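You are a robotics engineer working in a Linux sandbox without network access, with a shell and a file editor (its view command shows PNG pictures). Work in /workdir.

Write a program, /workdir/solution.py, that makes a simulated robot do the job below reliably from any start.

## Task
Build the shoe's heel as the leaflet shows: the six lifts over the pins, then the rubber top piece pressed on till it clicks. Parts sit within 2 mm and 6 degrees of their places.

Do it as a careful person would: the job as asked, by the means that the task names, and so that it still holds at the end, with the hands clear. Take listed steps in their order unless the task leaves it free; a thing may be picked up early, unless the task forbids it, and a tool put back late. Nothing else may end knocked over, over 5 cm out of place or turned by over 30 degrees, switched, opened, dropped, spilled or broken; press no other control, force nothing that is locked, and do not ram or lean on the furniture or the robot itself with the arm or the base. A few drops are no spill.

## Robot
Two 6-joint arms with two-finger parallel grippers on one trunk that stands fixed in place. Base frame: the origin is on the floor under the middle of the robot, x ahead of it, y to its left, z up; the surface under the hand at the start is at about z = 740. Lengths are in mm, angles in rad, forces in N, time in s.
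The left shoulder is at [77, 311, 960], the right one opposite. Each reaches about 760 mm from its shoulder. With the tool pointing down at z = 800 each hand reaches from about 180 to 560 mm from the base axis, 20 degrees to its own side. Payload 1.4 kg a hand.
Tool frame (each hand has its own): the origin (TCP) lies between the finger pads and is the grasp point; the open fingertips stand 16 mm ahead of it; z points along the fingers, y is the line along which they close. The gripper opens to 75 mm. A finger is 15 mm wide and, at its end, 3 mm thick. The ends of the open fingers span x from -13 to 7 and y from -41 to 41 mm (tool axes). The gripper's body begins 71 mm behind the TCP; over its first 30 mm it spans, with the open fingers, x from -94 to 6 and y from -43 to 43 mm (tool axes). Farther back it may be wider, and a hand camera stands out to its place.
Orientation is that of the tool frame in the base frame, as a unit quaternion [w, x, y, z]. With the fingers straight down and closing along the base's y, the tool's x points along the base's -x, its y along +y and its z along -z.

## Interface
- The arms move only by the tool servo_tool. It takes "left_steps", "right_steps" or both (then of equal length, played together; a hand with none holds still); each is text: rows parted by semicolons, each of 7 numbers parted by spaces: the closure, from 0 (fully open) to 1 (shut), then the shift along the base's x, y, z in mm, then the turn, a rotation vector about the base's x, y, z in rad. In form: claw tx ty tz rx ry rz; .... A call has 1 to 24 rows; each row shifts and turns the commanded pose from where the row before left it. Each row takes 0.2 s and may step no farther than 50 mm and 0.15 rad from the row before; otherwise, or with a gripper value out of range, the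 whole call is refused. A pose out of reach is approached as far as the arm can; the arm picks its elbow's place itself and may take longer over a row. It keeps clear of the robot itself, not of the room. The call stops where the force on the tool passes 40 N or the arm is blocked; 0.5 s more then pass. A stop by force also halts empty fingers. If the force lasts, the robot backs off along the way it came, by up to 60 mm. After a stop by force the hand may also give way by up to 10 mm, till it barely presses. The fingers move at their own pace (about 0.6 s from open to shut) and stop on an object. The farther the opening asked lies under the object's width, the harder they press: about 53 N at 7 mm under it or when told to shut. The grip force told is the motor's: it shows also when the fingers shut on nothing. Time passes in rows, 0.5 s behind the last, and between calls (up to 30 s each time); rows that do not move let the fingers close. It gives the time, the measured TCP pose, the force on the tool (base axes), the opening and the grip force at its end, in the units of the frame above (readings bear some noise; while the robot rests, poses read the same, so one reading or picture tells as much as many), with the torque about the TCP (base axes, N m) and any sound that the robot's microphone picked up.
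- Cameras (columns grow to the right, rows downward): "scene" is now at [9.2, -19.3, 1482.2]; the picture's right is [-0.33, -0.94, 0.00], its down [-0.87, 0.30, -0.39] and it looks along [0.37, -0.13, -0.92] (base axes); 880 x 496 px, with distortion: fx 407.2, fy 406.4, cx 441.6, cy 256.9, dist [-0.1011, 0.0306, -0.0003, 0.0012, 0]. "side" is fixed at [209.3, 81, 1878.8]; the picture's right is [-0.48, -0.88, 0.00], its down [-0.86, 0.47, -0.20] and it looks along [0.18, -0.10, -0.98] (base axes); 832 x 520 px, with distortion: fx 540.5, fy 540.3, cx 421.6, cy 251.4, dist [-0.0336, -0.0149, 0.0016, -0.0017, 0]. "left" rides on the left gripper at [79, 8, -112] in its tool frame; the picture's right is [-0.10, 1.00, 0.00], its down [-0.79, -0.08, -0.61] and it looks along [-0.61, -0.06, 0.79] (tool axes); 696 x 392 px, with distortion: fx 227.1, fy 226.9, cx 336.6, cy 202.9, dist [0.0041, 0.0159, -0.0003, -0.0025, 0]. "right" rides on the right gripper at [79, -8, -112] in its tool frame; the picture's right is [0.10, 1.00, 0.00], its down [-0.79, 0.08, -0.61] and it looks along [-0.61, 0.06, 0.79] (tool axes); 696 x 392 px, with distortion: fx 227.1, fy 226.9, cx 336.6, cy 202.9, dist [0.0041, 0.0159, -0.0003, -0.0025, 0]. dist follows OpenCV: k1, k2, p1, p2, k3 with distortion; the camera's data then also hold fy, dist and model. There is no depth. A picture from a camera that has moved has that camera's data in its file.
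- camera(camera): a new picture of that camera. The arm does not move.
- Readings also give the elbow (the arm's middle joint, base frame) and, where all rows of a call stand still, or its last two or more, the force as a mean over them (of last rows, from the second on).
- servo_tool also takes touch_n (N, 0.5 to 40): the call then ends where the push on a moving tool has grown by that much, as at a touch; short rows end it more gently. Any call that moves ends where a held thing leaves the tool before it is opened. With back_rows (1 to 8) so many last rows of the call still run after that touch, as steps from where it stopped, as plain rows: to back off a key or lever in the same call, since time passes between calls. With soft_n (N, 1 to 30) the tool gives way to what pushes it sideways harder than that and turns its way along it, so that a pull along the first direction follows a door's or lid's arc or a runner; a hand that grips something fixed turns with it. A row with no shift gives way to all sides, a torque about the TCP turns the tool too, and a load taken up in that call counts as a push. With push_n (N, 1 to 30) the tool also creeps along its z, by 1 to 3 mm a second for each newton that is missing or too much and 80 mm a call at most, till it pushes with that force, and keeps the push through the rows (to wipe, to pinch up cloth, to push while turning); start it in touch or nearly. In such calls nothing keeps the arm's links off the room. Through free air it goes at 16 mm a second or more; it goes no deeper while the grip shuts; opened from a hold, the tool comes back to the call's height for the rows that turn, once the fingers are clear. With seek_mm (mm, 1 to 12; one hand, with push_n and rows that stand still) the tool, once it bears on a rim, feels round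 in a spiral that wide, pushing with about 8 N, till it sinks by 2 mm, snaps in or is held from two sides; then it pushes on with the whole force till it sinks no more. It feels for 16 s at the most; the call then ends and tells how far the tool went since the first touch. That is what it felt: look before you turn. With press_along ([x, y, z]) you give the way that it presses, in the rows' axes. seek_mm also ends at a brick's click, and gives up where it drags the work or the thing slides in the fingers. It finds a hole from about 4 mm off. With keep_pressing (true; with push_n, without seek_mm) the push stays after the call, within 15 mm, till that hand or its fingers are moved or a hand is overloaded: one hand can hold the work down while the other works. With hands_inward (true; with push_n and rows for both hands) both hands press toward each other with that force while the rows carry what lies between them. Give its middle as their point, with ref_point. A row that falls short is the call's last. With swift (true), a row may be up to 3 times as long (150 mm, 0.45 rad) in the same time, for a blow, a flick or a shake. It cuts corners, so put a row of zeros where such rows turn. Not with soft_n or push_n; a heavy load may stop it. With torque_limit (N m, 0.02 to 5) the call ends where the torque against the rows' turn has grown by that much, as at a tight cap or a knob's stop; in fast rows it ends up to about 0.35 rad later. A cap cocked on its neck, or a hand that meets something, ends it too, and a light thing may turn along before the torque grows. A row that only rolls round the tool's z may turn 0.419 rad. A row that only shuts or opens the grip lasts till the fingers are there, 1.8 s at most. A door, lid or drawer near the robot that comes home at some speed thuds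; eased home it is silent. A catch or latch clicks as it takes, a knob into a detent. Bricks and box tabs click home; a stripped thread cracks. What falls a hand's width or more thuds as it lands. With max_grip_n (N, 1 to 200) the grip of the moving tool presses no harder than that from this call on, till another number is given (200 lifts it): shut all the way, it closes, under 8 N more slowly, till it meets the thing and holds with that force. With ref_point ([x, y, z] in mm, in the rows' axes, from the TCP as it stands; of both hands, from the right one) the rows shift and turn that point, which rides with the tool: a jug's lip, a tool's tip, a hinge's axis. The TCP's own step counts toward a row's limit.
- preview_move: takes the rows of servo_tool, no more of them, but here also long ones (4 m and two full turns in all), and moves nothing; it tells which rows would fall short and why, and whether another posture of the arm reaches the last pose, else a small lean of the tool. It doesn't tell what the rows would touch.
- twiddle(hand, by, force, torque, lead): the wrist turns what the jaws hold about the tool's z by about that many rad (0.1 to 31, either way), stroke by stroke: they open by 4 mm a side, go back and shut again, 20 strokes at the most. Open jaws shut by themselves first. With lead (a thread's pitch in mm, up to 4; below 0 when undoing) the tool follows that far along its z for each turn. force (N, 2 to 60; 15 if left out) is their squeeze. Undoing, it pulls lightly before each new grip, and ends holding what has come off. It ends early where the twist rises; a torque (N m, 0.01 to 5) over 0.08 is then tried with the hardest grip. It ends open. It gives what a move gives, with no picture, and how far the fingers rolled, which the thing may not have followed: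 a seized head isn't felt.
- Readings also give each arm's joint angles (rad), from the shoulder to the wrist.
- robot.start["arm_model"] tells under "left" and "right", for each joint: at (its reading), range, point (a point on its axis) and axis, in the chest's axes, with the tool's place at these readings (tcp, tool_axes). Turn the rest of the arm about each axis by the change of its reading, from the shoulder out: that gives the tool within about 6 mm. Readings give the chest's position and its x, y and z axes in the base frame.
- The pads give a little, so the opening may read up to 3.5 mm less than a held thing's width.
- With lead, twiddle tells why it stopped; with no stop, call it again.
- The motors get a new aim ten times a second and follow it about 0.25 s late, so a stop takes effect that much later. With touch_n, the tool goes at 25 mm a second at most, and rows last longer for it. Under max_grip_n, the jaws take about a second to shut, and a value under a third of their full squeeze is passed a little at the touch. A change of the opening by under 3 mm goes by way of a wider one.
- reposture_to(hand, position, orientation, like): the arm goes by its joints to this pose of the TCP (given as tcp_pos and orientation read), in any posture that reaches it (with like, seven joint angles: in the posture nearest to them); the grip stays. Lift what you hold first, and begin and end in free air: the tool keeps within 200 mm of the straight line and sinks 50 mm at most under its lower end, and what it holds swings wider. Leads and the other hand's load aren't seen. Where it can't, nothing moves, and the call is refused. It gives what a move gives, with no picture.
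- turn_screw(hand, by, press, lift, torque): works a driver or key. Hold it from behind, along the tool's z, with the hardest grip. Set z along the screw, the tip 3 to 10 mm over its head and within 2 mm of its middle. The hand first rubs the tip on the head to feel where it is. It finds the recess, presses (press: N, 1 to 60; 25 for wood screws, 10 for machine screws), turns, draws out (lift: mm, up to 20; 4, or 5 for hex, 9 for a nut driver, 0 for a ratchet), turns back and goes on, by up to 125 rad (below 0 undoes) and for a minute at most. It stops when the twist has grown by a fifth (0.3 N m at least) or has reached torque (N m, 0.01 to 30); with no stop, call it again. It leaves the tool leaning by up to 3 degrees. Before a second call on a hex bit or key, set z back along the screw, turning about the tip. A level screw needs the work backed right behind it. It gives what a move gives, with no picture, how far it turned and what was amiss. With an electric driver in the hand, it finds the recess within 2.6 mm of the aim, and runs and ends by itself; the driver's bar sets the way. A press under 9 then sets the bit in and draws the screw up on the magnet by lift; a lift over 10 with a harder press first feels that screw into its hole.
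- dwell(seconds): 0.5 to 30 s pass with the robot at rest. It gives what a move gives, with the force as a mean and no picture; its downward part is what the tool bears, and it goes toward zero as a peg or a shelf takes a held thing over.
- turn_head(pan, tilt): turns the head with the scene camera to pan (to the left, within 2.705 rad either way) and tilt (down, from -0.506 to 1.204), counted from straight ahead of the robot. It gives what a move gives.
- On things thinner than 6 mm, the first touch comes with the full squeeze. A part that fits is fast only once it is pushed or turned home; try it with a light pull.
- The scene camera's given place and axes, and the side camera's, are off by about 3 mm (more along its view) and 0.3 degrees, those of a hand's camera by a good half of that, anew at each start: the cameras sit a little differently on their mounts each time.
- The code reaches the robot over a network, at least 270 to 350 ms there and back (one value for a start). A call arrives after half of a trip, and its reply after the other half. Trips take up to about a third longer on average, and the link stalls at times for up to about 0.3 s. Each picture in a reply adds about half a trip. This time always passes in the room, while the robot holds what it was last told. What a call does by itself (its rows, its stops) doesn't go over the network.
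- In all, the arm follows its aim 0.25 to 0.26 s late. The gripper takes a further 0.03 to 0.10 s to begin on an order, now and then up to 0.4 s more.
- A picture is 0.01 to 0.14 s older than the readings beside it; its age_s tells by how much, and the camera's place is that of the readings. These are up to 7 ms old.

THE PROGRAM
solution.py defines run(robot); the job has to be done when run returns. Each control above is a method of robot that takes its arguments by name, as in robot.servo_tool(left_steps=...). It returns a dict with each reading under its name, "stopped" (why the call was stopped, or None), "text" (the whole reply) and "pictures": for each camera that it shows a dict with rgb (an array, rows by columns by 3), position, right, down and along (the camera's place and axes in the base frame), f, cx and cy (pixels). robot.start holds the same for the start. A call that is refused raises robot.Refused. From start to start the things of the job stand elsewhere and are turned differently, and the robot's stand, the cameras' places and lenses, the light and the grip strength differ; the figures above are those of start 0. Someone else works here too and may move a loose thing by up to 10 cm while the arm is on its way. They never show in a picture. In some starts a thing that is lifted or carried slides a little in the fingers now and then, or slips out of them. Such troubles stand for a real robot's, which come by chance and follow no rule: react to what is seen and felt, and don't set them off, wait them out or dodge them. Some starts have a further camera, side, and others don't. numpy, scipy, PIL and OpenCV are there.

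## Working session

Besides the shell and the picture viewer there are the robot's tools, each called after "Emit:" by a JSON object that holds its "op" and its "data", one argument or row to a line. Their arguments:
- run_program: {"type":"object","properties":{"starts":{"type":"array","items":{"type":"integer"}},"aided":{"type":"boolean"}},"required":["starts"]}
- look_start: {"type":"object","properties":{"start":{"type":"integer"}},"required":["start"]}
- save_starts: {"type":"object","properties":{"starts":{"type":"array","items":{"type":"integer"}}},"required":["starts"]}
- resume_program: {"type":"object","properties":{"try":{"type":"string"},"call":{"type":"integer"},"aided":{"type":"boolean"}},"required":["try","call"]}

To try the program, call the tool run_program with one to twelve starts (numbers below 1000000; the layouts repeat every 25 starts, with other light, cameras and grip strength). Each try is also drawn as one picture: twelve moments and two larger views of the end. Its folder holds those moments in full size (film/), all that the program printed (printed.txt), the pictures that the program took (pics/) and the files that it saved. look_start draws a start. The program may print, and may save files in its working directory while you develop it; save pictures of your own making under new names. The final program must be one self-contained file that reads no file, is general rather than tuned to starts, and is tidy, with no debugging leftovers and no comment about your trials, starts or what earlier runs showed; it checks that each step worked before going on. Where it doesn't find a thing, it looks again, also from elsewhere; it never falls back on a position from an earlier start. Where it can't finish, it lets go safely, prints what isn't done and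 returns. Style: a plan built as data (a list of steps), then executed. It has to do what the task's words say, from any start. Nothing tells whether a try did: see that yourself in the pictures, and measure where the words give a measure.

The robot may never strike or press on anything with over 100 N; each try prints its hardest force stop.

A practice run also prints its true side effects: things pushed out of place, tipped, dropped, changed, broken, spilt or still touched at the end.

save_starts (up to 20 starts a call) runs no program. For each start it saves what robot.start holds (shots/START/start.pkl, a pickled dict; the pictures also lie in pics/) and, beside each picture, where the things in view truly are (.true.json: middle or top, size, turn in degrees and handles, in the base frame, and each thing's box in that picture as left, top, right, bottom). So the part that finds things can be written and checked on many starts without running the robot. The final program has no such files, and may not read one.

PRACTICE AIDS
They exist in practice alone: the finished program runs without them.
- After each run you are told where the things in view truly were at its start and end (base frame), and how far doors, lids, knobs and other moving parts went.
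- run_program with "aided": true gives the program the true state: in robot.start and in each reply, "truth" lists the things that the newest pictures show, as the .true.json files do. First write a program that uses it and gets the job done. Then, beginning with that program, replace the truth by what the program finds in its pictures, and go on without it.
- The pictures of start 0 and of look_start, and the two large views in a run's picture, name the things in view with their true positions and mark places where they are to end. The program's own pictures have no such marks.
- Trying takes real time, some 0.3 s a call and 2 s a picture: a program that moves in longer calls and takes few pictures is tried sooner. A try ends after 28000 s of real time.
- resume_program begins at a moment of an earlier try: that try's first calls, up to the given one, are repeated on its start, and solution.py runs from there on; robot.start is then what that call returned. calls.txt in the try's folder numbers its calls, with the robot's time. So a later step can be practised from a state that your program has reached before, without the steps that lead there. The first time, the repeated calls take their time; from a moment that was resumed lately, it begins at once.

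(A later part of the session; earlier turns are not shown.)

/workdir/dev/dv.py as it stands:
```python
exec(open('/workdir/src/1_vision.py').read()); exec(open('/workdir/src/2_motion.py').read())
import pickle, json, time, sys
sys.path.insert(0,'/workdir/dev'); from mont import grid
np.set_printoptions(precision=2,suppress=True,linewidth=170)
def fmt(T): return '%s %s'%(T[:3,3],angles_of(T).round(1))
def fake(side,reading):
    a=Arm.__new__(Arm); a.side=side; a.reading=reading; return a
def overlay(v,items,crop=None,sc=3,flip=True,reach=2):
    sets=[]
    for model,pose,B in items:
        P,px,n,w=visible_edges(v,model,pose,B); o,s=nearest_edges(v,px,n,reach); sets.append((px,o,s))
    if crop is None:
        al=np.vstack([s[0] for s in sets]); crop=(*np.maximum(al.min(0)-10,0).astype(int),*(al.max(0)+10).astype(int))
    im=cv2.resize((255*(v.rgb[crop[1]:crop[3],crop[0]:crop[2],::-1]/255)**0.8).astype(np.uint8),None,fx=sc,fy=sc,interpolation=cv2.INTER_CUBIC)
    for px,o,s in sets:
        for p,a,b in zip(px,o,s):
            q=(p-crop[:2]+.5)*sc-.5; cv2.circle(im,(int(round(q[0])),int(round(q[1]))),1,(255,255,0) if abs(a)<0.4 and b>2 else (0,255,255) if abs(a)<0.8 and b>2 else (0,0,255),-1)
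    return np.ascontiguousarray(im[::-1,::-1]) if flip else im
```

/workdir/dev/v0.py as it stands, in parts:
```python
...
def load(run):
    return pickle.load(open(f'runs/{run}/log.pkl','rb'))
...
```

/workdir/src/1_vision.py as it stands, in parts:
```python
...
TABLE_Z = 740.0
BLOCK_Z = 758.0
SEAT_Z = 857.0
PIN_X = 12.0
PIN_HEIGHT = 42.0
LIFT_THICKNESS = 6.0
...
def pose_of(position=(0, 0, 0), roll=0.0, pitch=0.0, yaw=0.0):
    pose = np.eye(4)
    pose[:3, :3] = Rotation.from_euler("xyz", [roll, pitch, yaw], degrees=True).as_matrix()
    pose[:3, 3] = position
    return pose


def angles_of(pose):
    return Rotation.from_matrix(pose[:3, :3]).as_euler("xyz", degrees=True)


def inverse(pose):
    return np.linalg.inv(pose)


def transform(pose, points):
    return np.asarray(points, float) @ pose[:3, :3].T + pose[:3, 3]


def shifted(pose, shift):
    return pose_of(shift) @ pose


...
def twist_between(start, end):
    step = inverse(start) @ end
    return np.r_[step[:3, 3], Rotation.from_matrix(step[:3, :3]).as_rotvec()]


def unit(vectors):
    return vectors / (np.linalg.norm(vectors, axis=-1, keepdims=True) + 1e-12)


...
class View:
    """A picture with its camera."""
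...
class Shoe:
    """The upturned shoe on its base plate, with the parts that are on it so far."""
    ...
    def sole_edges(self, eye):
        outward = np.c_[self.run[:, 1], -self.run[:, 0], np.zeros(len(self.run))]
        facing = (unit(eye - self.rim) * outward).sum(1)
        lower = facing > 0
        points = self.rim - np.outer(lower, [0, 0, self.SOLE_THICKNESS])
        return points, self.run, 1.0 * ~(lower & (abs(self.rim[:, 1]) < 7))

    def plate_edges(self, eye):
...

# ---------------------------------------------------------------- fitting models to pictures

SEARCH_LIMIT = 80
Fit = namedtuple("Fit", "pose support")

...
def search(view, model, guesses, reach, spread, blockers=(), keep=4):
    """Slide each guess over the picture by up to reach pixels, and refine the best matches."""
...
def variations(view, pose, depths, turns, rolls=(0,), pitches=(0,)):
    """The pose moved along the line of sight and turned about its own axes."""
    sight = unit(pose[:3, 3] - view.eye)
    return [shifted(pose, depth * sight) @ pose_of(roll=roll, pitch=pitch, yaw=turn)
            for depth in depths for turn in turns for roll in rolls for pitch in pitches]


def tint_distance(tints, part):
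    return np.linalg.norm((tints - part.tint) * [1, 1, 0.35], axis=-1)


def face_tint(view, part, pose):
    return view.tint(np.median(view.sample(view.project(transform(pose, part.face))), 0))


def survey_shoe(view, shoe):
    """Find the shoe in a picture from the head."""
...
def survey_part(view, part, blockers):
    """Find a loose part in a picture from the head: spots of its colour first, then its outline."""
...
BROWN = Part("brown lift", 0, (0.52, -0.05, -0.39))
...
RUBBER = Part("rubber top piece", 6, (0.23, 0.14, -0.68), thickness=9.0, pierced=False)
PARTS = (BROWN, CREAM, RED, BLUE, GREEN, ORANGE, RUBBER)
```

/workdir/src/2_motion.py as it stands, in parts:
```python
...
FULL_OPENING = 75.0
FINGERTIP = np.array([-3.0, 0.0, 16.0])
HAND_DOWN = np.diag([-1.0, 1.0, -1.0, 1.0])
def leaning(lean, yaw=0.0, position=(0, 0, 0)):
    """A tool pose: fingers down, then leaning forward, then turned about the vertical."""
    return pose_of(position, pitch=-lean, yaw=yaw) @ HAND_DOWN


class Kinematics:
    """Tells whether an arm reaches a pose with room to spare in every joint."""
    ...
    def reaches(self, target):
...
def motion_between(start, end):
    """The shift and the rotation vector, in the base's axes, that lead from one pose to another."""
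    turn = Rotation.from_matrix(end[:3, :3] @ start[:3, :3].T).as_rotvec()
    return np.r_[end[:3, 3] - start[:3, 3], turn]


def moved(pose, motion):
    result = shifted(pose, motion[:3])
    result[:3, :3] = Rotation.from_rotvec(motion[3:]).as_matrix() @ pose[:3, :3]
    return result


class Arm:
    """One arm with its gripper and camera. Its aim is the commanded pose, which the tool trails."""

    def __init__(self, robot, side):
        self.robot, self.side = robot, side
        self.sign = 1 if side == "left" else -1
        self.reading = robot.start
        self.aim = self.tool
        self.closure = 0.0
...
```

View /workdir/tmp/a.png

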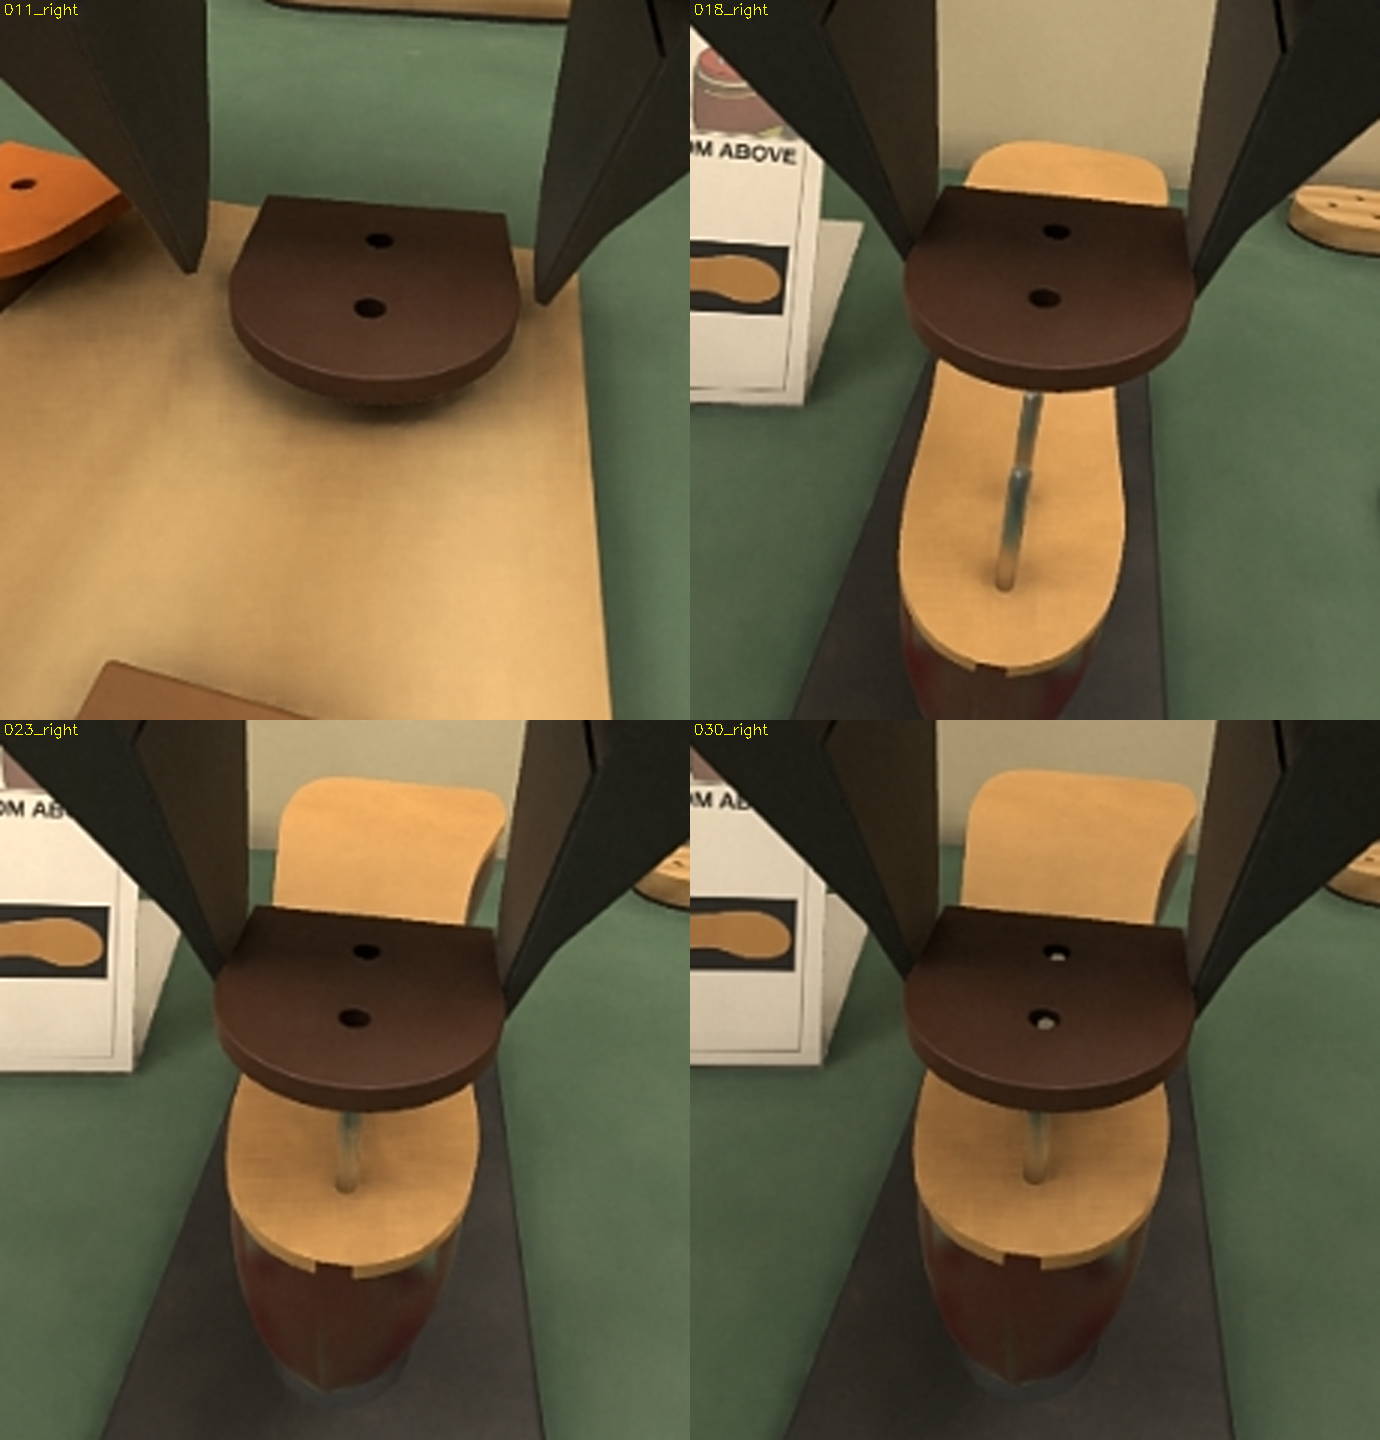

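```bash
cd /workdir && python - <<'E'
import re
s=open('src/1_vision.py').read()
s=s.replace("SEAT_Z = 857.0","SEAT_Z = 859.0").replace("PIN_HEIGHT = 42.0","PIN_HEIGHT = 40.0")
s=s.replace('''        lower = facing > 0
        points = self.rim - np.outer(lower, [0, 0, self.SOLE_THICKNESS])
        return points, self.run, 1.0 * ~(lower & (abs(self.rim[:, 1]) < 7))
''','''        seam = abs(self.rim[:, 1]) < 7
        upper = np.where((facing <= 0) | (abs(self.rim[:, 1]) < 4), 1.0, 0.3 * (facing > 0.4) * ~seam)
        points = np.vstack([self.rim, self.rim - [0, 0, self.SOLE_THICKNESS]])
        return points, np.vstack([self.run, self.run]), np.r_[upper, (facing > 0) & ~seam]
''')
s=s.replace('''

# ---------------------------------------------------------------- fitting models to pictures
''','''

class OpenFingers:
    """The outline of the open fingers as their own hand's camera sees it, in the tool's frame."""

    def edges(self, view, pose):
        along = np.linspace(0.06, 1, 16)[:, None]
        points, tangents = [[[8.2, 38.2, 11.3], [8.2, 39.8, 11.3]]], [[[0, 1, 0], [0, 1, 0]]]
        for tip, root, bow in np.array([[[-8.0, 37.5, 11.3], [-35.9, 37.5, -30], [-1.2, 0, 0]],
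                                        [[8.2, 40.1, 11.3], [8.2, 50.45, -30], [0, -2.2, 0]]]):
            points.append(tip + along * (root - tip) + 4 * along * (1 - along) * bow)
            tangents.append(np.tile(unit(root - tip), (16, 1)))
        points, tangents, mirror = np.vstack(points), np.vstack(tangents), [1, -1, 1]
        return np.vstack([points, points * mirror]), np.vstack([tangents, tangents * mirror]), np.ones(68)


# ---------------------------------------------------------------- fitting models to pictures
''')
open('src/1_vision.py','w').write(s)
E
cat > dev/t_mount.py <<'E'
exec(open('dev/dv.py').read())
D=[]
for i in list(range(16))+[25,26,27,28,50,51]:
    s=pickle.load(open(f'shots/{i}/start.pkl','rb')); row=[]
    for h in ('right','left'):
        v=View(s['pictures'][h]); T=fake(h,s).tool
        f=search(v,OpenFingers(),variations(v,T,(-3,0,3),(0,)),8,(3,3,3,.1,.1,.1)); row+=[*twist_between(T,f.pose)[:3],f.support]
    D.append(row); print(i,np.array(row))
D=np.array(D); print(D.mean(0),D.std(0))
s=pickle.load(open('shots/0/start.pkl','rb')); print(s.keys()); print(s['arm_model']['right'])
E
python dev/t_mount.py; cat runs/009_start0/calls.txt | head -20 | cut -c1-200
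```

```text
0 [-2.26  0.38  3.94  0.84 -0.12 -1.   -1.45  0.79]
1 [ 2.74  0.11 -1.55  0.82 -1.46  1.23  0.3   0.83]
2 [-0.02 -1.69 -0.54  0.79 -1.24  1.55  2.14  0.57]
3 [-1.72 -1.73 -0.75  0.84 -1.27  1.03  1.18  0.81]
4 [-0.58  0.02 -0.3   0.7   0.37 -1.02  0.09  0.81]
5 [-0.21 -0.13 -0.84  0.78 -1.    0.79  0.35  0.82]
6 [ 2.07 -1.42 -0.05  0.83 -2.21  1.01  1.49  0.79]
7 [ 0.78  0.22 -1.73  0.81  0.24  2.13 -0.47  0.84]
8 [-1.74 -1.27 -0.03  0.76 -0.43 -0.96 -1.73  0.72]
9 [ 0.99 -0.83 -0.19  0.76  0.31  0.56 -1.54  0.84]
10 [ 1.2  -1.64 -1.03  0.82 -1.49 -1.58 -0.86  0.76]
11 [ 1.37 -0.5  -0.22  0.85  1.22  1.35 -3.83  0.79]
12 [ 0.47 -0.9  -1.93  0.81 -1.17  0.5   2.01  0.82]
13 [ 0.62 -0.07 -1.24  0.8  -0.31 -1.54  1.28  0.78]
14 [-0.2  -1.17  1.13  0.85 -0.35 -1.42  2.3   0.79]
15 [ 0.1   0.64  0.52  0.86 -2.03  0.66  0.74  0.82]
25 [ 1.5  -1.14  1.13  0.78  0.91 -0.88  0.47  0.67]
26 [-1.12 -2.03  2.6   0.85  1.38 -0.53  0.13  0.83]
27 [ 1.64 -1.36 -1.47  0.85  1.06 -0.09 -3.18  0.78]
28 [-1.2   0.17  0.65  0.79 -1.41 -0.01  3.36  0.82]
50 [ 1.96  1.   -2.71  0.82  0.12 -0.56 -1.6   0.69]
51 [-0.24  1.41  0.56  0.8   1.68 -0.37  1.75  0.84]
[ 0.28 -0.54 -0.18  0.81 -0.33  0.04  0.13  0.78] [1.32 0.95 1.48 0.04 1.11 1.07 1.78 0.06]
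dict_keys(['stopped', 'text', 't', 'left_tcp_pos', 'left_orientation', 'left_contact_force', 'left_moment', 'left_gripper_width', 'left_grasp_force', 'left_joint angles', 'left_elbow', 'right_tcp_pos', 'right_orientation', 'right_contact_force', 'right_moment', 'right_gripper_width', 'right_grasp_force', 'right_joint angles', 'right_elbow', 'chest position', 'chest axes', 'head pan, tilt', 'pictures', 'arm_model'])
{'at': [-0.56426, 0.08639, 0.0, 1.57062, 1.47428, 1.58284, -0.56269], 'range': [[-2.58309, 3.01942], [-1.53589, 2.05949], [0.0, 0.0], [0.03491, 3.05433], [-1.53589, 1.53589], [0.03491, 3.10669], [-2.05949, 2.05949]], 'point': [[60.0, -300.0, -40.9], [76.9, -310.7, 0.0], [76.9, -310.7, 0.0], [96.2, -322.9, 263.0], [306.8, -456.2, 301.7], [340.8, -477.7, 228.1], [307.5, -457.2, 192.4]], 'axis': [[0.0, 0.0, 1.0], [0.5349, 0.8449, 0.0], [0.0, 0.0, 0.0], [0.5349, 0.8449, 0.0], [0.5349, 0.8449, 0.0], [-0.8449, 0.5348, -0.0104], [0.0023, -0.0157, -0.9999]], 'slides': [False, False, False, False, False, False, False], 'tcp': [263.8, -459.1, 61.3], 'tool_axes': [[-1.0, 0.0016, -0.0023], [0.0017, 0.9999, -0.0157], [0.0023, -0.0157, -0.9999]]}
1 1.1 s servo_tool
2 2.4 s servo_tool
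3 3.9 s turn_head
4 4.2 s camera
5 9.1 s servo_tool
6 9.5 s camera
7 11.5 s servo_tool
8 11.9 s camera
9 13.6 s servo_tool
10 14.0 s camera
11 15.8 s servo_tool
12 17.8 s servo_tool
13 18.1 s camera
14 23.3 s servo_tool
15 23.6 s camera
16 25.8 s servo_tool
17 28.8 s servo_tool
18 32.0 s servo_tool
19 32.4 s camera
20 35.0 s servo_tool
```

```bash
cd /workdir && python - <<'E'
s=open('src/2_motion.py').read()
a=s.index('class Arm:')
s=s[:a]+'''class Setback(Exception):
    """Something did not go as planned."""


class Arm:
    """One arm with its gripper and camera. Its aim is the commanded pose, which the tool trails."""

    def __init__(self, robot, side):
        self.robot, self.side = robot, side
        self.reading = robot.start
        self.aim = self.tool
        self.closure = 0.0
        self.camera_error = np.zeros(3)
        self.hold = None
        self.parked = leaning(0, 0, (260, 460 if side == "left" else -460, 1020))
        self.reaches = Kinematics(robot.start["arm_model"][side], robot.start["chest position"]).reaches

    @property
    def tool(self):
        w, x, y, z = self.reading[self.side + "_orientation"]
        pose = pose_of(self.reading[self.side + "_tcp_pos"])
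        pose[:3, :3] = Rotation.from_quat([x, y, z, w]).as_matrix()
        return pose

    @property
    def opening(self):
        return self.reading[self.side + "_gripper_width"]

    def play(self, poses, **options):
        """Move the aim through these poses, one a row."""
        for first in range(0, len(poses), 24):
            rows = []
            for pose in poses[first:first + 24]:
                rows.append(" ".join(f"{value:.5f}" for value in (self.closure, *motion_between(self.aim, pose))))
                self.aim = pose
            self.reading = self.robot.servo_tool(**{self.side + "_steps": "; ".join(rows)}, **options)
            if self.reading["stopped"]:
                self.aim = self.tool
                raise Setback(f"the {self.side} arm stopped: {self.reading['stopped']}")

    def path(self, targets, pace):
        """Poses along straight lines from the aim through the targets, slowing down at the end."""
        poses = [self.aim]
        for target in targets:
            start, whole = poses[-1], motion_between(poses[-1], target)
            count = int(max(np.linalg.norm(whole[:3]) / pace, np.linalg.norm(whole[3:]) / 0.1)) + 1
            poses += [moved(start, whole * (index + 1) / count) for index in range(count)]
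        return poses[1:-1] + [moved(poses[-1], 0.3 * motion_between(poses[-1], poses[-2])), poses[-1]]

    def go(self, *targets, pace=25.0):
        self.play(self.path(targets, pace))

    def settle(self, target, tolerance=0.8):
        """Bring the tool itself to the target. A closing spiral works the joints' friction out."""
        spiral = [shifted(target, radius * np.array([np.cos(angle), np.sin(angle), 0]))
                  for radius, angle in zip(np.linspace(3, 0, 11), np.arange(11) * np.pi / 2)]
        for _ in range(4):
            self.play(self.path([target], 10.0) + spiral)
            self.aim = self.tool
            print('   settle', motion_between(target, self.tool)[:3])  #dbg
            if np.linalg.norm(motion_between(target, self.tool)[:3]) < tolerance:
                break

    def sway(self, target, radius):
        """Move the aim to a target close by, going once round it."""
        self.play([shifted(target, radius * np.array(way))
                   for way in ((1, 0, 0), (0, 1, 0), (-1, 0, 0), (0, -1, 0), (0, 0, 0))])

    def lower(self, depth):
        """Sink until something bears the tool, by this depth at the most."""
        for _ in range(int(depth / 3)):
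            self.sway(shifted(self.aim, (0, 0, -3)), 1.5)
            if self.tool[2, 3] - self.aim[2, 3] > 4.5:
                return True
        return False

    def set_opening(self, opening):
        self.closure = float(np.clip(1 - opening / FULL_OPENING, 0, 1))
        self.play([self.aim] * 3)

    def look(self):
        view = View(self.robot.camera(camera=self.side)["pictures"][self.side])
        view.eye += self.tool[:3, :3] @ self.camera_error
        return view

    def calibrate(self):
        """Find from the open fingers how the camera sits on its mount."""
        view = self.look()
        fit = search(view, OpenFingers(), variations(view, self.tool, (-3, 0, 3), (0,)), 8, (3, 3, 3, 0.1, 0.1, 0.1))
        if fit.support > 0.4:
            self.camera_error -= twist_between(self.tool, fit.pose)[:3]
        print('mount', self.side, self.camera_error, fit.support)  #dbg

    def gripper(self):
        """The two fingers and the gripper's body as convex bodies."""
        half = self.opening / 2
        finger = np.array([[9, half - 1.5, 17], [-5, half - 1.5, 17], [9, half + 4, 17], [-50, half - 1.5, -55],
                           [9, half - 1.5, -72], [9, half + 27, -52], [9, half + 27, -72], [-90, half, -72]])
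        body = np.array([[x, y, z] for x in (-94, 9) for y in (-66, 66) for z in (-100, -66)])
        return [transform(self.tool, points) for points in (finger, finger * [1, -1, 1], body)]

'''
s=s.replace("FINGERTIP = np.array([-3.0, 0.0, 16.0])","FINGERTIP = np.array([7.0, 0.0, 16.0])")
open('src/2_motion.py','w').write(s)
E
cat > src/3_task.py <<'E'

# ---------------------------------------------------------------- the job

HEAD_POSES = ((0.0, 0.98), (0.0, 1.2), (0.5, 0.98), (-0.5, 0.98))
RELAY_SPOTS = ((320, 0), (300, -90), (290, 90), (300, -180))
HAND_POINTS = np.array([[x, side * y, z] for side in (-1, 1) for z, y, xs in (
    (16, 41, (-13, 7)), (-8, 45, (-25, 7)), (-32, 52, (-38, 7)), (-55, 63, (-50, 7)),
    (-71, 45, (-94, -60, -30, 7)), (-71, 15, (-94,)), (-105, 45, (-94, 7)), (-105, 15, (-94, 95))) for x in xs])


def grip_on(part, lean, turn=0):
    """The tool's pose in the frame of a part that it holds by the straight sides."""
    corner = (16.0 if turn else 4.0, 0, part.thickness - LIFT_THICKNESS)
    return leaning(lean, turn, corner) @ pose_of(-FINGERTIP)


def box_distance(points, low, high):
    return np.linalg.norm(np.maximum(np.maximum(low - points, points - high), 0), axis=1).min()


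class Job:
    """The steps of the job, and what is known about the bench."""

    def __init__(self, robot):
        self.robot = robot
        self.left, self.right = Arm(robot, "left"), Arm(robot, "right")
        self.shoe = Shoe()
        self.shoe_pose = None
        self.heel = None
        self.lean = None
        self.loose = {}

    # Looking round

    def prepare(self):
        for arm in (self.right, self.left):
            arm.set_opening(FULL_OPENING)
            arm.go(arm.parked, pace=40)
            arm.calibrate()

    def head_views(self):
        for pan, tilt in HEAD_POSES:
            self.robot.turn_head(pan=pan, tilt=tilt)
            yield View(self.robot.camera(camera="scene")["pictures"]["scene"])

    def find_shoe(self):
        for view in self.head_views():
            fit = survey_shoe(view, self.shoe)
            print('shoe', fmt(fit.pose), fit.support)  #dbg
            if fit.support > 0.5:
                break
        else:
            raise Setback("the shoe is not to be seen")
        self.shoe_pose = self.heel = fit.pose
        for self.lean in range(20, 48, 4):
            if all(self.right.reaches(fit.pose @ pose_of((15, 0, z)) @ grip_on(BROWN, self.lean)) for z in (0, 75)):
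                break
        print('lean', self.lean)  #dbg

    def locate(self, part):
        """Find this part from the head, and note where the other loose parts are."""
        for view in self.head_views():
            blockers = [transform(self.shoe_pose, self.shoe.body)]
            fits = {other: survey_part(view, other, blockers) for other in PARTS[part.layer:]}
            self.loose = {other: fit.pose for other, fit in fits.items() if fit.support > 0.35}
            print('locate', part.name, fmt(fits[part].pose), '%.2f' % fits[part].support, truth(part.name))  #dbg
            if part in self.loose:
                return self.loose.pop(part)
        raise Setback(f"the {part.name} is not to be seen")

    def clearance(self, tool):
        """How far the open hand at this pose stays from the shoe and from the loose parts."""
        points = transform(tool, HAND_POINTS)
        near_shoe = transform(inverse(self.shoe_pose), points)
        return min([box_distance(near_shoe, (-32, -38, -120), (225, 45, 45)),
                    box_distance(near_shoe, (-39, -65, -120), (221, 65, -105))]
                   + [box_distance(transform(inverse(pose), points), part.body.min(0) - [0, 0, 20], part.body.max(0))
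                      for part, pose in self.loose.items()])

    # Fetching a part

    def fetch(self, part):
        """Get the part into the right hand, by way of the mat if that hand cannot take it as it lies."""
        grip = grip_on(part, self.lean)
        for _ in range(4):
            pose = self.locate(part)
            if self.can_work_at(self.right, pose @ grip) and self.clearance(pose @ grip) > 5:
                return self.pick(self.right, part, pose, grip)
            self.relay(part, pose)
        raise Setback(f"the right hand cannot take the {part.name}")

    @staticmethod
    def can_work_at(arm, tool):
        return arm.reaches(tool) and arm.reaches(shifted(tool, (0, 0, 70)))

    def relay_spot(self):
        def room(spot):
            return min([110] + [np.linalg.norm(pose[:2, 3] - spot) for pose in self.loose.values()])
        return (*max(RELAY_SPOTS, key=room), TABLE_Z)

    def relay(self, part, pose):
        """Lay the part on the mat, turned as nearly like the shoe as the arm allows."""
        spot, yaw = self.relay_spot(), angles_of(self.shoe_pose)[2]
        options = []
        for arm in (self.left, self.right):
            for turn in (0, 180):
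                for lean in (20, 10, 30, 0, 40):
                    grip = grip_on(part, lean, turn)
                    if not self.can_work_at(arm, pose @ grip):
                        continue
                    crowding = max(0, 10 - self.clearance(pose @ grip))
                    for miss in sorted(range(-150, 151, 30), key=abs):
                        place = pose_of(spot, yaw=yaw + miss)
                        if self.can_work_at(arm, place @ grip):
                            options.append((20 * crowding + abs(miss) + abs(lean - 20), arm, grip, place))
                            break
        if not options:
            raise Setback(f"the {part.name} is out of reach")
        cost, arm, grip, place = min(options, key=lambda option: option[0])
        print('relay', arm.side, cost, fmt(grip), fmt(place))  #dbg
        self.pick(arm, part, pose, grip)
        self.put_down(arm, place)

    def pick(self, arm, part, pose, grip):
        arm.go(shifted(pose @ grip, (0, 0, 150)), shifted(pose @ grip, (0, 0, 55)), pace=35)
        for reach, height in ((50, 18), (16, 0)):
            pose = self.sight(arm, part, pose, reach)
            arm.settle(shifted(pose @ grip, (0, 0, height)), 1.0 + height)
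        pose = self.sight(arm, part, pose, 16)
        print('  grip error', fmt(inverse(pose) @ arm.tool @ inverse(grip)))  #dbg
        if np.linalg.norm(twist_between(pose @ grip, arm.tool)[:3]) > 4:
            raise Setback(f"the {part.name} has moved")
        arm.hold = inverse(arm.tool) @ pose
        arm.set_opening(0)
        arm.go(shifted(arm.aim, (0, 0, 35)), pace=12)
        self.check_hold(arm, part)

    def sight(self, arm, part, expected, reach):
        """The pose of a loose part as this hand's camera sees it."""
        view = arm.look()
        depths = (-24, -12, 0, 12, 24) if reach > 20 else (-6, 0, 6)
        fit = search(view, part, variations(view, expected, depths, (-8, 0, 8)), reach, (20, 20, 20, 4, 4, 10),
                     arm.gripper())
        mismatch = tint_distance(face_tint(view, part, fit.pose), part)
        print('  sight', arm.side, fmt(fit.pose), '%.2f tint %.2f' % (fit.support, mismatch), truth(part.name))  #dbg
        if fit.support < 0.4 or mismatch > 0.45:
            raise Setback(f"the {part.name} is not where it was seen")
        return fit.pose

    def check_hold(self, arm, part):
        """Make sure that the part is in the fingers, and measure how it sits there."""
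        if abs(arm.opening + 1.5 - part.width) > 4:
            raise Setback(f"the {part.name} is not held by its sides")
        view = arm.look()
        expected = arm.tool @ arm.hold
        fit = search(view, part, variations(view, expected, (-4, 0, 4), (0,), pitches=(-6, 0, 6)), 14,
                     (5, 5, 5, 4, 6, 4))
        print('  hold %.1f' % arm.opening, fmt(inverse(expected) @ fit.pose), '%.2f' % fit.support, 'tip', transform(inverse(fit.pose) @ arm.tool, FINGERTIP))  #dbg
        if fit.support < 0.4:
            raise Setback(f"the {part.name} is not seen in the fingers")
        arm.hold = inverse(arm.tool) @ fit.pose
        return view

    def put_down(self, arm, place):
        tool = place @ inverse(arm.hold)
        level = arm.aim[2, 3] - tool[2, 3]
        route = [shifted(tool, (0, 0, level))]
        if min(map(self.clearance, arm.path(route, 25.0))) < 20:
            rise = SEAT_Z + 90 - arm.aim[2, 3]
            route = [shifted(arm.aim, (0, 0, max(rise, 0))), shifted(tool, (0, 0, level + rise))]
        arm.go(*route, shifted(tool, (0, 0, 16)))
        arm.aim = arm.tool
        touched = arm.lower(36)
        print('  put down', touched, len(route), fmt(arm.tool @ arm.hold))  #dbg
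        self.let_go(arm)
        arm.go(arm.parked, pace=40)

    def let_go(self, arm):
        arm.play([shifted(arm.aim, (0, 0, 3))])
        arm.set_opening(FULL_OPENING)
        arm.hold = None
        arm.go(shifted(arm.aim, (0, 0, 70)), pace=15)

    # Working at the heel

    def over_heel(self, x, y, z):
        """The right tool's pose that puts its part at this place in the shoe's frame."""
        return self.heel @ pose_of((x, y, z)) @ inverse(self.right.hold)

    def offset(self):
        """Where the right hand's part is, in the shoe's frame."""
        return (inverse(self.heel) @ self.right.tool @ self.right.hold)[:3, 3]

    def measure(self, part, wide):
        view = self.check_hold(self.right, part)
        blockers = self.right.gripper() + [transform(self.right.tool @ self.right.hold, part.body)]
        if wide:
            guesses = variations(view, self.heel, (-12, 0, 12), (-4, 0, 4), (-4, 0, 4), (-4, 0, 4))
        else:
            guesses = variations(view, self.heel, (-3, 0, 3), (0,))
        fit = search(view, self.shoe, guesses, 40 if wide else 8, (20, 20, 20, 5, 5, 6), blockers)
        print('  heel', fmt(fit.pose), '%.2f' % fit.support, 'rel', fmt(inverse(fit.pose) @ self.right.tool @ self.right.hold), truth(part.name))  #dbg
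        if fit.support < 0.4:
            raise Setback("the heel is not where it was seen")
        self.heel = fit.pose

    def align(self, part):
        arm = self.right
        arm.go(self.over_heel(-80, 0, 70), self.over_heel(-10, 0, 70))
        self.measure(part, wide=True)
        arm.settle(self.over_heel(0, 0, PIN_HEIGHT + 7), 2.0)
        self.measure(part, wide=False)
        arm.settle(self.over_heel(0, 0, PIN_HEIGHT + 5), 0.6)

    def thread(self, lift):
        """Rest the lift on the pins and slide it to and fro until it sinks onto them."""
        arm = self.right
        x, y, way = -0.5, 0.0, 1
        rest = PIN_HEIGHT
        for z in (42, 39, 36, 33):
            arm.sway(self.over_heel(x, y, z), 2.0)
            print('   down', self.offset(), np.array(arm.reading['right_contact_force']))  #dbg
        for lane in (0, 0, 1, -1, 0):
            for _ in range(16):
                at = self.offset()
                if at[2] < PIN_HEIGHT - 5:
                    return
                if at[2] > rest - 1:
                    x += way
                    y += 0.5 * (lane - at[1])
                rest = at[2]
                arm.sway(self.over_heel(x, y, at[2] - 6), 3.5)
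                print('   feel', np.array([x, y]), self.offset(), np.array(arm.reading['right_contact_force']))  #dbg
                if way * at[0] > 3.5:
                    break
            way = -way
        raise Setback(f"the {lift.name} does not go onto the pins")

    def seat(self, lift):
        arm = self.right
        self.measure(lift, wide=False)  #dbg
        x, y, z = self.offset()
        arm.go(self.over_heel(x, y, min(z - 3, lift.seat + 6)), pace=3)
        touched = arm.lower(18)
        print('  seat', touched, self.offset(), lift.seat, np.array(arm.reading['right_contact_force']))  #dbg
        self.measure(lift, wide=False)  #dbg
        arm.play([shifted(arm.aim, (0, 0, 3))])
        arm.set_opening(FULL_OPENING)
        arm.hold = None
        arm.go(self.heel @ pose_of((0, 0, 60)) @ grip_on(lift, self.lean), pace=10)
        self.shoe.stack.append(lift)
        view = arm.look()
        fit = search(view, lift, [self.heel @ pose_of((0, 0, lift.seat))], 12, (1, 1, 10, 3, 3, 2), arm.gripper())
        print('  seated', fmt(inverse(self.heel) @ fit.pose), '%.2f' % fit.support, truth(lift.name))  #dbg
        arm.go(shifted(arm.aim, (-60, 0, 30)), arm.parked, pace=40)

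    def recover(self):
        for arm in (self.right, self.left):
            arm.go(shifted(arm.aim, (0, 0, 50)), pace=15)
            if arm.hold is not None and arm.opening > 30:
                self.put_down(arm, pose_of(self.relay_spot()))
            arm.hold = None
            arm.set_opening(FULL_OPENING)
            arm.go(arm.parked, pace=40)


Step = namedtuple("Step", "action part")


def make_plan():
    plan = [Step(Job.prepare, None), Step(Job.find_shoe, None)]
    for lift in PARTS[:-1]:
        plan += [Step(action, lift) for action in (Job.fetch, Job.align, Job.thread, Job.seat)]
    plan += [Step(action, RUBBER) for action in (Job.fetch, Job.align)]
    return plan


def run(robot):
    job, plan = Job(robot), make_plan()
    index, setbacks = 0, 0
    while index < len(plan):
        action, part = plan[index]
        print('==', action.__name__, part and part.name, 'call', robot.count)  #dbg
        try:
            action(job, *[part] * (part is not None))
            index += 1
        except Setback as setback:
            print(setback)
            setbacks += 1
            if setbacks > 3:
                return
            job.recover()
            index = [step.part for step in plan].index(part)
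E
cat > dev/hook.py <<'E'


# ---- dev only
import pickle, os, sys
np.set_printoptions(precision=2,suppress=True,linewidth=200)
TRUTH={}
def truth(name):
    t=TRUTH.get(name.split()[0])
    return '' if t is None else 'true %s %.0f %s'%(t['centre'],(t['yaw']+270)%360-180,t['tilt'])
def fmt(T): return '%s %s'%(T[:3,3],angles_of(T).round(1))
class Proxy:
    def __init__(s,robot,replay=None,upto=0):
        s.r=robot; s.count=0; s.upto=upto; s.Refused=getattr(robot,'Refused',Exception)
        s.old=pickle.load(open(replay,'rb')) if replay else None
        s.start=s.old[0][2] if replay else robot.start; s.log=[('start',{},s.start)]
    def __getattr__(s,name):
        def call(**kw):
            s.count+=1
            if s.count<=s.upto:
                n,k,r=s.old[s.count]
                assert n==name,(s.count,n,name)
            else: r=getattr(s.r,name)(**kw)
            s.log.append((name,kw,r))
            if name=='camera':
                TRUTH.clear(); TRUTH.update({t['name'].split()[0]:t for t in r.get('truth',[])})
            for l in r.get('text','').split('\n'):
                if any(w in l for w in ('sound','click','thud','hear')): print('   SOUND',l)
            return r
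        return call
_run=run
def run(robot):
    p=Proxy(robot,*globals().get('REPLAY',()))
    try: globals().get('EXP',_run)(p)
    finally:
        print('end: calls',p.count,'t',[r['t'] for n,k,r in p.log if 't' in r][-1]); pickle.dump(p.log,open('log.pkl','wb'))
E
cat > build.sh <<'E'
#!/bin/bash
# build.sh dev [extra files] | build.sh final
cd /workdir
if [ "$1" = final ]; then cat src/1_vision.py src/2_motion.py src/3_task.py | grep -v '#dbg$' > solution.py
else shift; cat src/1_vision.py src/2_motion.py src/3_task.py dev/hook.py "$@" > solution.py; fi
python -m py_compile solution.py && wc -l solution.py
E
chmod +x build.sh && ./build.sh dev
cat > dev/t_dry.py <<'E'
exec(open('dev/dv.py').read()); exec(open('src/3_task.py').read())
class R: pass
for i in list(range(16)):
    r=R(); r.start=pickle.load(open(f'shots/{i}/start.pkl','rb')); j=Job(r)
    tr={}
    for c in ('scene','side','left','right'):
        try: tr.update({t['name'].split()[0]:t for t in (lambda d:d if isinstance(d,list) else d['things'])(json.load(open(f'shots/{i}/pics/000_{c}.true.json')))})
        except FileNotFoundError: pass
    t=tr['upturned']; S=pose_of((*t['centre'][:2],859),yaw=t['yaw']+90)@pose_of((-92,0,0)); j.shoe_pose=S
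    for lean in range(20,48,4):
        if all(j.right.reaches(S@pose_of((15,0,z))@grip_on(BROWN,lean)) for z in (0,75)): break
    out=[]
    t0=time.time()
    for p in PARTS:
        t=tr.get(p.name.split()[0])
        if not t: out.append('?'); continue
        P=pose_of((*t['centre'][:2],758),yaw=t['yaw']+90)
        if j.can_work_at(j.right,P@grip_on(p,lean)): out.append('R%.0f'%j.clearance(P@grip_on(p,lean))); continue
        out.append('L'+str([l for l in (0,10,20,30,40) if j.can_work_at(j.left,P@grip_on(p,l))]))
    Q=pose_of((320,0,740),yaw=angles_of(S)[2])
    print(i,fmt(S),lean,*out,'| spot',j.can_work_at(j.right,Q@grip_on(p,lean)),[l for l in (0,10,20,30,40) if j.can_work_at(j.left,Q@grip_on(p,l))],'%.1fs'%(time.time()-t0))
E
python dev/t_dry.py
```

```text
897 solution.py
0 [484.13 -41.61 859.  ] [ 0.  0. -9.] 28 R205 L[30, 40] R112 L[20, 30, 40] L[0, 10, 20, 30, 40] R118 L[20, 30, 40] | spot True [0, 10, 20, 30, 40] 0.2s
1 [486.13 -20.19 859.  ] [  0.   0. -15.] 32 R203 L[30, 40] R131 L[20, 30, 40] L[0, 10, 20, 30, 40] R116 L[20, 30, 40] | spot True [0, 10, 20, 30, 40] 0.2s
2 [482.01 -11.39 859.  ] [ 0.  0. -1.] 32 R242 L[0, 10, 20, 30, 40] R143 L[20, 30, 40] L[0, 10, 20, 30, 40] R154 L[10, 20, 30, 40] | spot True [0, 10, 20, 30, 40] 0.1s
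3 [490.5  -45.38 859.  ] [ 0.  0. -6.] 28 R190 L[30, 40] R111 L[20, 30, 40] L[0, 10, 20, 30, 40] R101 L[20, 30, 40] | spot True [0, 10, 20, 30, 40] 0.2s
4 [479.5  -51.38 859.  ] [ 0.  0. -6.] 24 R193 L[30, 40] R142 L[20, 30, 40] L[0, 10, 20, 30, 40] R109 L[20, 30, 40] | spot True [0, 10, 20, 30, 40] 0.2s
5 [503. -27. 859.] [0. 0. 0.] 32 R235 L[40] R157 L[30, 40] L[0, 10, 20, 30, 40] R141 L[20, 30, 40] | spot True [0, 10, 20, 30, 40] 0.2s
6 [487.06 -35.21 859.  ] [0. 0. 2.] 28 R206 L[30, 40] R138 L[20, 30, 40] L[0, 10, 20, 30, 40] R120 L[20, 30, 40] | spot True [0, 10, 20, 30, 40] 0.2s
7 [493.06 -41.21 859.  ] [0. 0. 2.] 28 R211 L[30, 40] R127 L[20, 30, 40] L[0, 10, 20, 30, 40] R120 L[20, 30, 40] | spot True [0, 10, 20, 30, 40] 0.2s
8 [491.13 -20.61 859.  ] [ 0.  0. -9.] 32 R206 L[30, 40] R130 L[10, 20, 30, 40] L[0, 10, 20, 30, 40] R117 L[10, 20, 30, 40] | spot True [0, 10, 20, 30, 40] 0.1s
9 [481.06 -63.21 859.  ] [0. 0. 2.] 24 R167 L[30, 40] R83 L[20, 30, 40] L[0, 10, 20, 30, 40] R80 L[20, 30, 40] | spot True [0, 10, 20, 30, 40] 0.2s
10 [486.01 -59.13 859.  ] [ 0.  0. 12.] 24 R187 L[30, 40] R106 L[20, 30, 40] L[0, 10, 20, 30, 40] R100 L[10, 20, 30, 40] | spot True [0, 10, 20, 30, 40] 0.2s
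11 [485.35 -43.98 859.  ] [ 0.  0. -5.] 28 R193 L[30, 40] R102 L[20, 30, 40] L[0, 10, 20, 30, 40] R105 L[20, 30, 40] | spot True [0, 10, 20, 30, 40] 0.2s
12 [475.5  -85.43 859.  ] [ 0.  0. 18.] 20 R187 L[30, 40] R87 L[20, 30, 40] L[0, 10, 20, 30, 40] R113 L[20, 30, 40] | spot True [0, 10, 20, 30, 40] 0.2s
13 [492.69 -60.21 859.  ] [0. 0. 7.] 24 R205 L[30, 40] R114 L[20, 30, 40] L[0, 10, 20, 30, 40] R119 L[10, 20, 30, 40] | spot True [0, 10, 20, 30, 40] 0.2s
14 [486.22 -53.42 859.  ] [0. 0. 4.] 24 R157 L[30, 40] R79 L[20, 30, 40] L[0, 10, 20, 30, 40] R69 L[20, 30, 40] | spot True [0, 10, 20, 30, 40] 0.2s
15 [493.13 -18.19 859.  ] [  0.   0. -15.] 36 R199 L[30, 40] R169 L[20, 30, 40] L[0, 10, 20, 30, 40] R118 L[10, 20, 30, 40] | spot True [0, 10, 20, 30, 40] 0.2s
```

Emit:
{"op": "run_program", "data": {
  "starts": [0],
  "aided": true
}}

```text
start 0: the program ran to its end; ended at 1109 s after 555 calls; force stops 0; side effects: heel top is still touched; picture: runs/010_start0/film.png
truly, at the start (base frame, mm): upturned shoe middle [575.0, -56.0, 820.0], turned -99.0 degrees; brown heel lift middle [524.0, -373.0, 761.0], turned -97.0 degrees; cream heel lift middle [458.0, 256.0, 761.0], turned -95.0 degrees; red heel lift middle [461.0, -261.0, 761.0], turned -90.0 degrees; blue heel lift middle [563.0, 177.0, 761.0], turned -88.0 degrees; green heel lift middle [472.0, 166.0, 761.0], turned -73.0 degrees; orange heel lift middle [552.0, -286.0, 761.0], turned -114.0 degrees; rubber top piece middle [553.0, 268.0, 762.0], turned -83.0 degrees; heel lift board middle [492.0, -317.0, 749.0], turned -105.0 degrees; cream tray middle [383.0, 735.0, 757.0], turned -90.0 degrees; heel lift board middle [508.0, 216.0, 749.0], turned -83.0 degrees
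truly, at the end (base frame, mm): upturned shoe middle [575.0, -56.0, 820.0], turned -99.0 degrees; brown heel lift middle [484.0, -42.0, 861.0], turned -99.0 degrees; cream heel lift middle [485.0, -42.0, 867.0], turned -99.0 degrees; red heel lift middle [486.0, -42.0, 873.0], turned -99.0 degrees; blue heel lift middle [487.0, -42.0, 879.0], turned -99.0 degrees; green heel lift middle [488.0, -42.0, 885.0], turned -99.0 degrees; orange heel lift middle [488.0, -42.0, 891.0], turned -99.0 degrees; rubber top piece middle [488.0, -42.0, 909.0], turned -99.0 degrees; heel lift board middle [508.0, 216.0, 749.0], turned -83.0 degrees; heel lift board middle [492.0, -317.0, 749.0], turned -105.0 degrees; heel leaflet middle [735.0, 265.0, 873.0], turned -89.0 degrees; cream tray middle [383.0, 735.0, 757.0], turned -90.0 degrees
9  1.  -8.2] 0.93 rel [ 0.23 -0.32 32.77] [-0.4  0.2 -0.6] true [488.0, -43.0, 894.0] -9 0
  seat True [ 0.97 -0.17 30.06] 30.0 [-1.1 -1.3  1.4]
  hold 44.7 [ 0.18  0.07 -0.12] [-0.3  0.2 -0.1] 0.82 tip [ 3.58 -0.79 -1.34]
  heel [483.   -35.25 861.93] [ 3.8  1.1 -8.2] 0.92 rel [ 0.53  0.48 30.28] [-0.1 -0.2 -0.3] true [488.0, -42.0, 892.0] -9 0
  seated [ 0.37  0.91 30.84] [ 0.1 -0.1 -0. ] 0.89 true [488.0, -42.0, 891.0] -9 0
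== fetch rubber top piece call 509
locate rubber top piece [557.31 270.64 757.19] [-0.  0.  7.] 0.81 true [553.0, 268.0, 762.0] 7 0
relay left 0 [ 5.11  0.   20.43] [180.  20. 180.] [320.   0. 740.] [ 0.   0.  -8.9]
  sight left [552.04 265.96 759.5 ] [ 0.9 -1.3  7.1] 0.92 tint 0.09 true [553.0, 268.0, 762.0] 7 0
   settle [  1.5    1.26 -29.33]
   settle [-2.8  -1.04 -9.13]
  sight left [551.91 266.19 760.42] [ 0.5 -1.5  7.1] 0.92 tint 0.15 true [553.0, 268.0, 762.0] 7 0
   settle [1.74 0.13 3.02]
   settle [-0.56 -0.07 -1.38]
   settle [ 0.24 -0.07  0.92]
  sight left [551.69 266.49 760.06] [ 0.4 -1.5  7.1] 0.91 tint 0.17 true [553.0, 268.0, 762.0] 7 0
  grip error [ 0.39 -0.52  1.29] [-0.1  0.1  0.4]
  hold 42.3 [ 0.46 -0.31 -0.23] [-1.2 -0.1 -0.5] 0.84 tip [ 3.95 -0.23  4.49]
  put down True 1 [321.2   -1.98 743.45] [-0.5 -0.3 -8.8]
locate rubber top piece [319.92   8.86 757.96] [ 0.   0.1 -8.9] 0.80 true [326.0, 7.0, 744.0] -8 0
  sight right [311.17  22.41 742.76] [ 3.4  3.4 -8. ] 0.92 tint 0.06 true [326.0, 7.0, 744.0] -8 0
   settle [0.47 0.31 1.15]
  sight right [313.54  18.88 742.62] [ 3.5  2.9 -8. ] 0.93 tint 0.21 true [326.0, 7.0, 744.0] -8 0
   settle [0.16 2.07 1.06]
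   settle [-1.14 -0.43 -0.64]
   settle [-0.04 -0.03 -0.34]
  sight right [315.2   17.09 742.78] [ 3.6  2.8 -8.1] 0.89 tint 0.23 true [326.0, 7.0, 744.0] -8 0
  grip error [-1.95  1.36 -0.66] [-0.4  0.3  0.2]
  hold 42.3 [0.8  1.75 0.03] [-0.  -0.3 -0.3] 0.85 tip [ 1.28 -0.35  2.27]
== align rubber top piece call 548
  hold 42.3 [-0.6   0.19  0.08] [ 0.2  0.1 -0. ] 0.83 tip [ 1.87 -0.53  2.2 ]
  heel [483.06 -33.54 862.26] [ 3.9  1.2 -8.4] 0.92 rel [-10.62  -0.99  70.84] [ 0.5 -0.6 -0.1] true [477.0, -42.0, 934.0] -9 1
   settle [ 0.16 -0.03 -2.68]
   settle [-0.04 -0.13  0.52]
  hold 42.3 [ 0.05 -0.02 -0.39] [-0.  -0.1  0.1] 0.83 tip [ 1.82 -0.52  2.58]
  heel [483.14 -34.61 862.59] [ 3.9  1.1 -8.3] 0.92 rel [-0.02  0.92 46.73] [ 0.1 -0.4 -0. ] true [488.0, -42.0, 911.0] -9 0
   settle [0.39 0.58 1.6 ]
   settle [ 0.39 -0.12  0.2 ]
end: calls 555 t 1108.5
```

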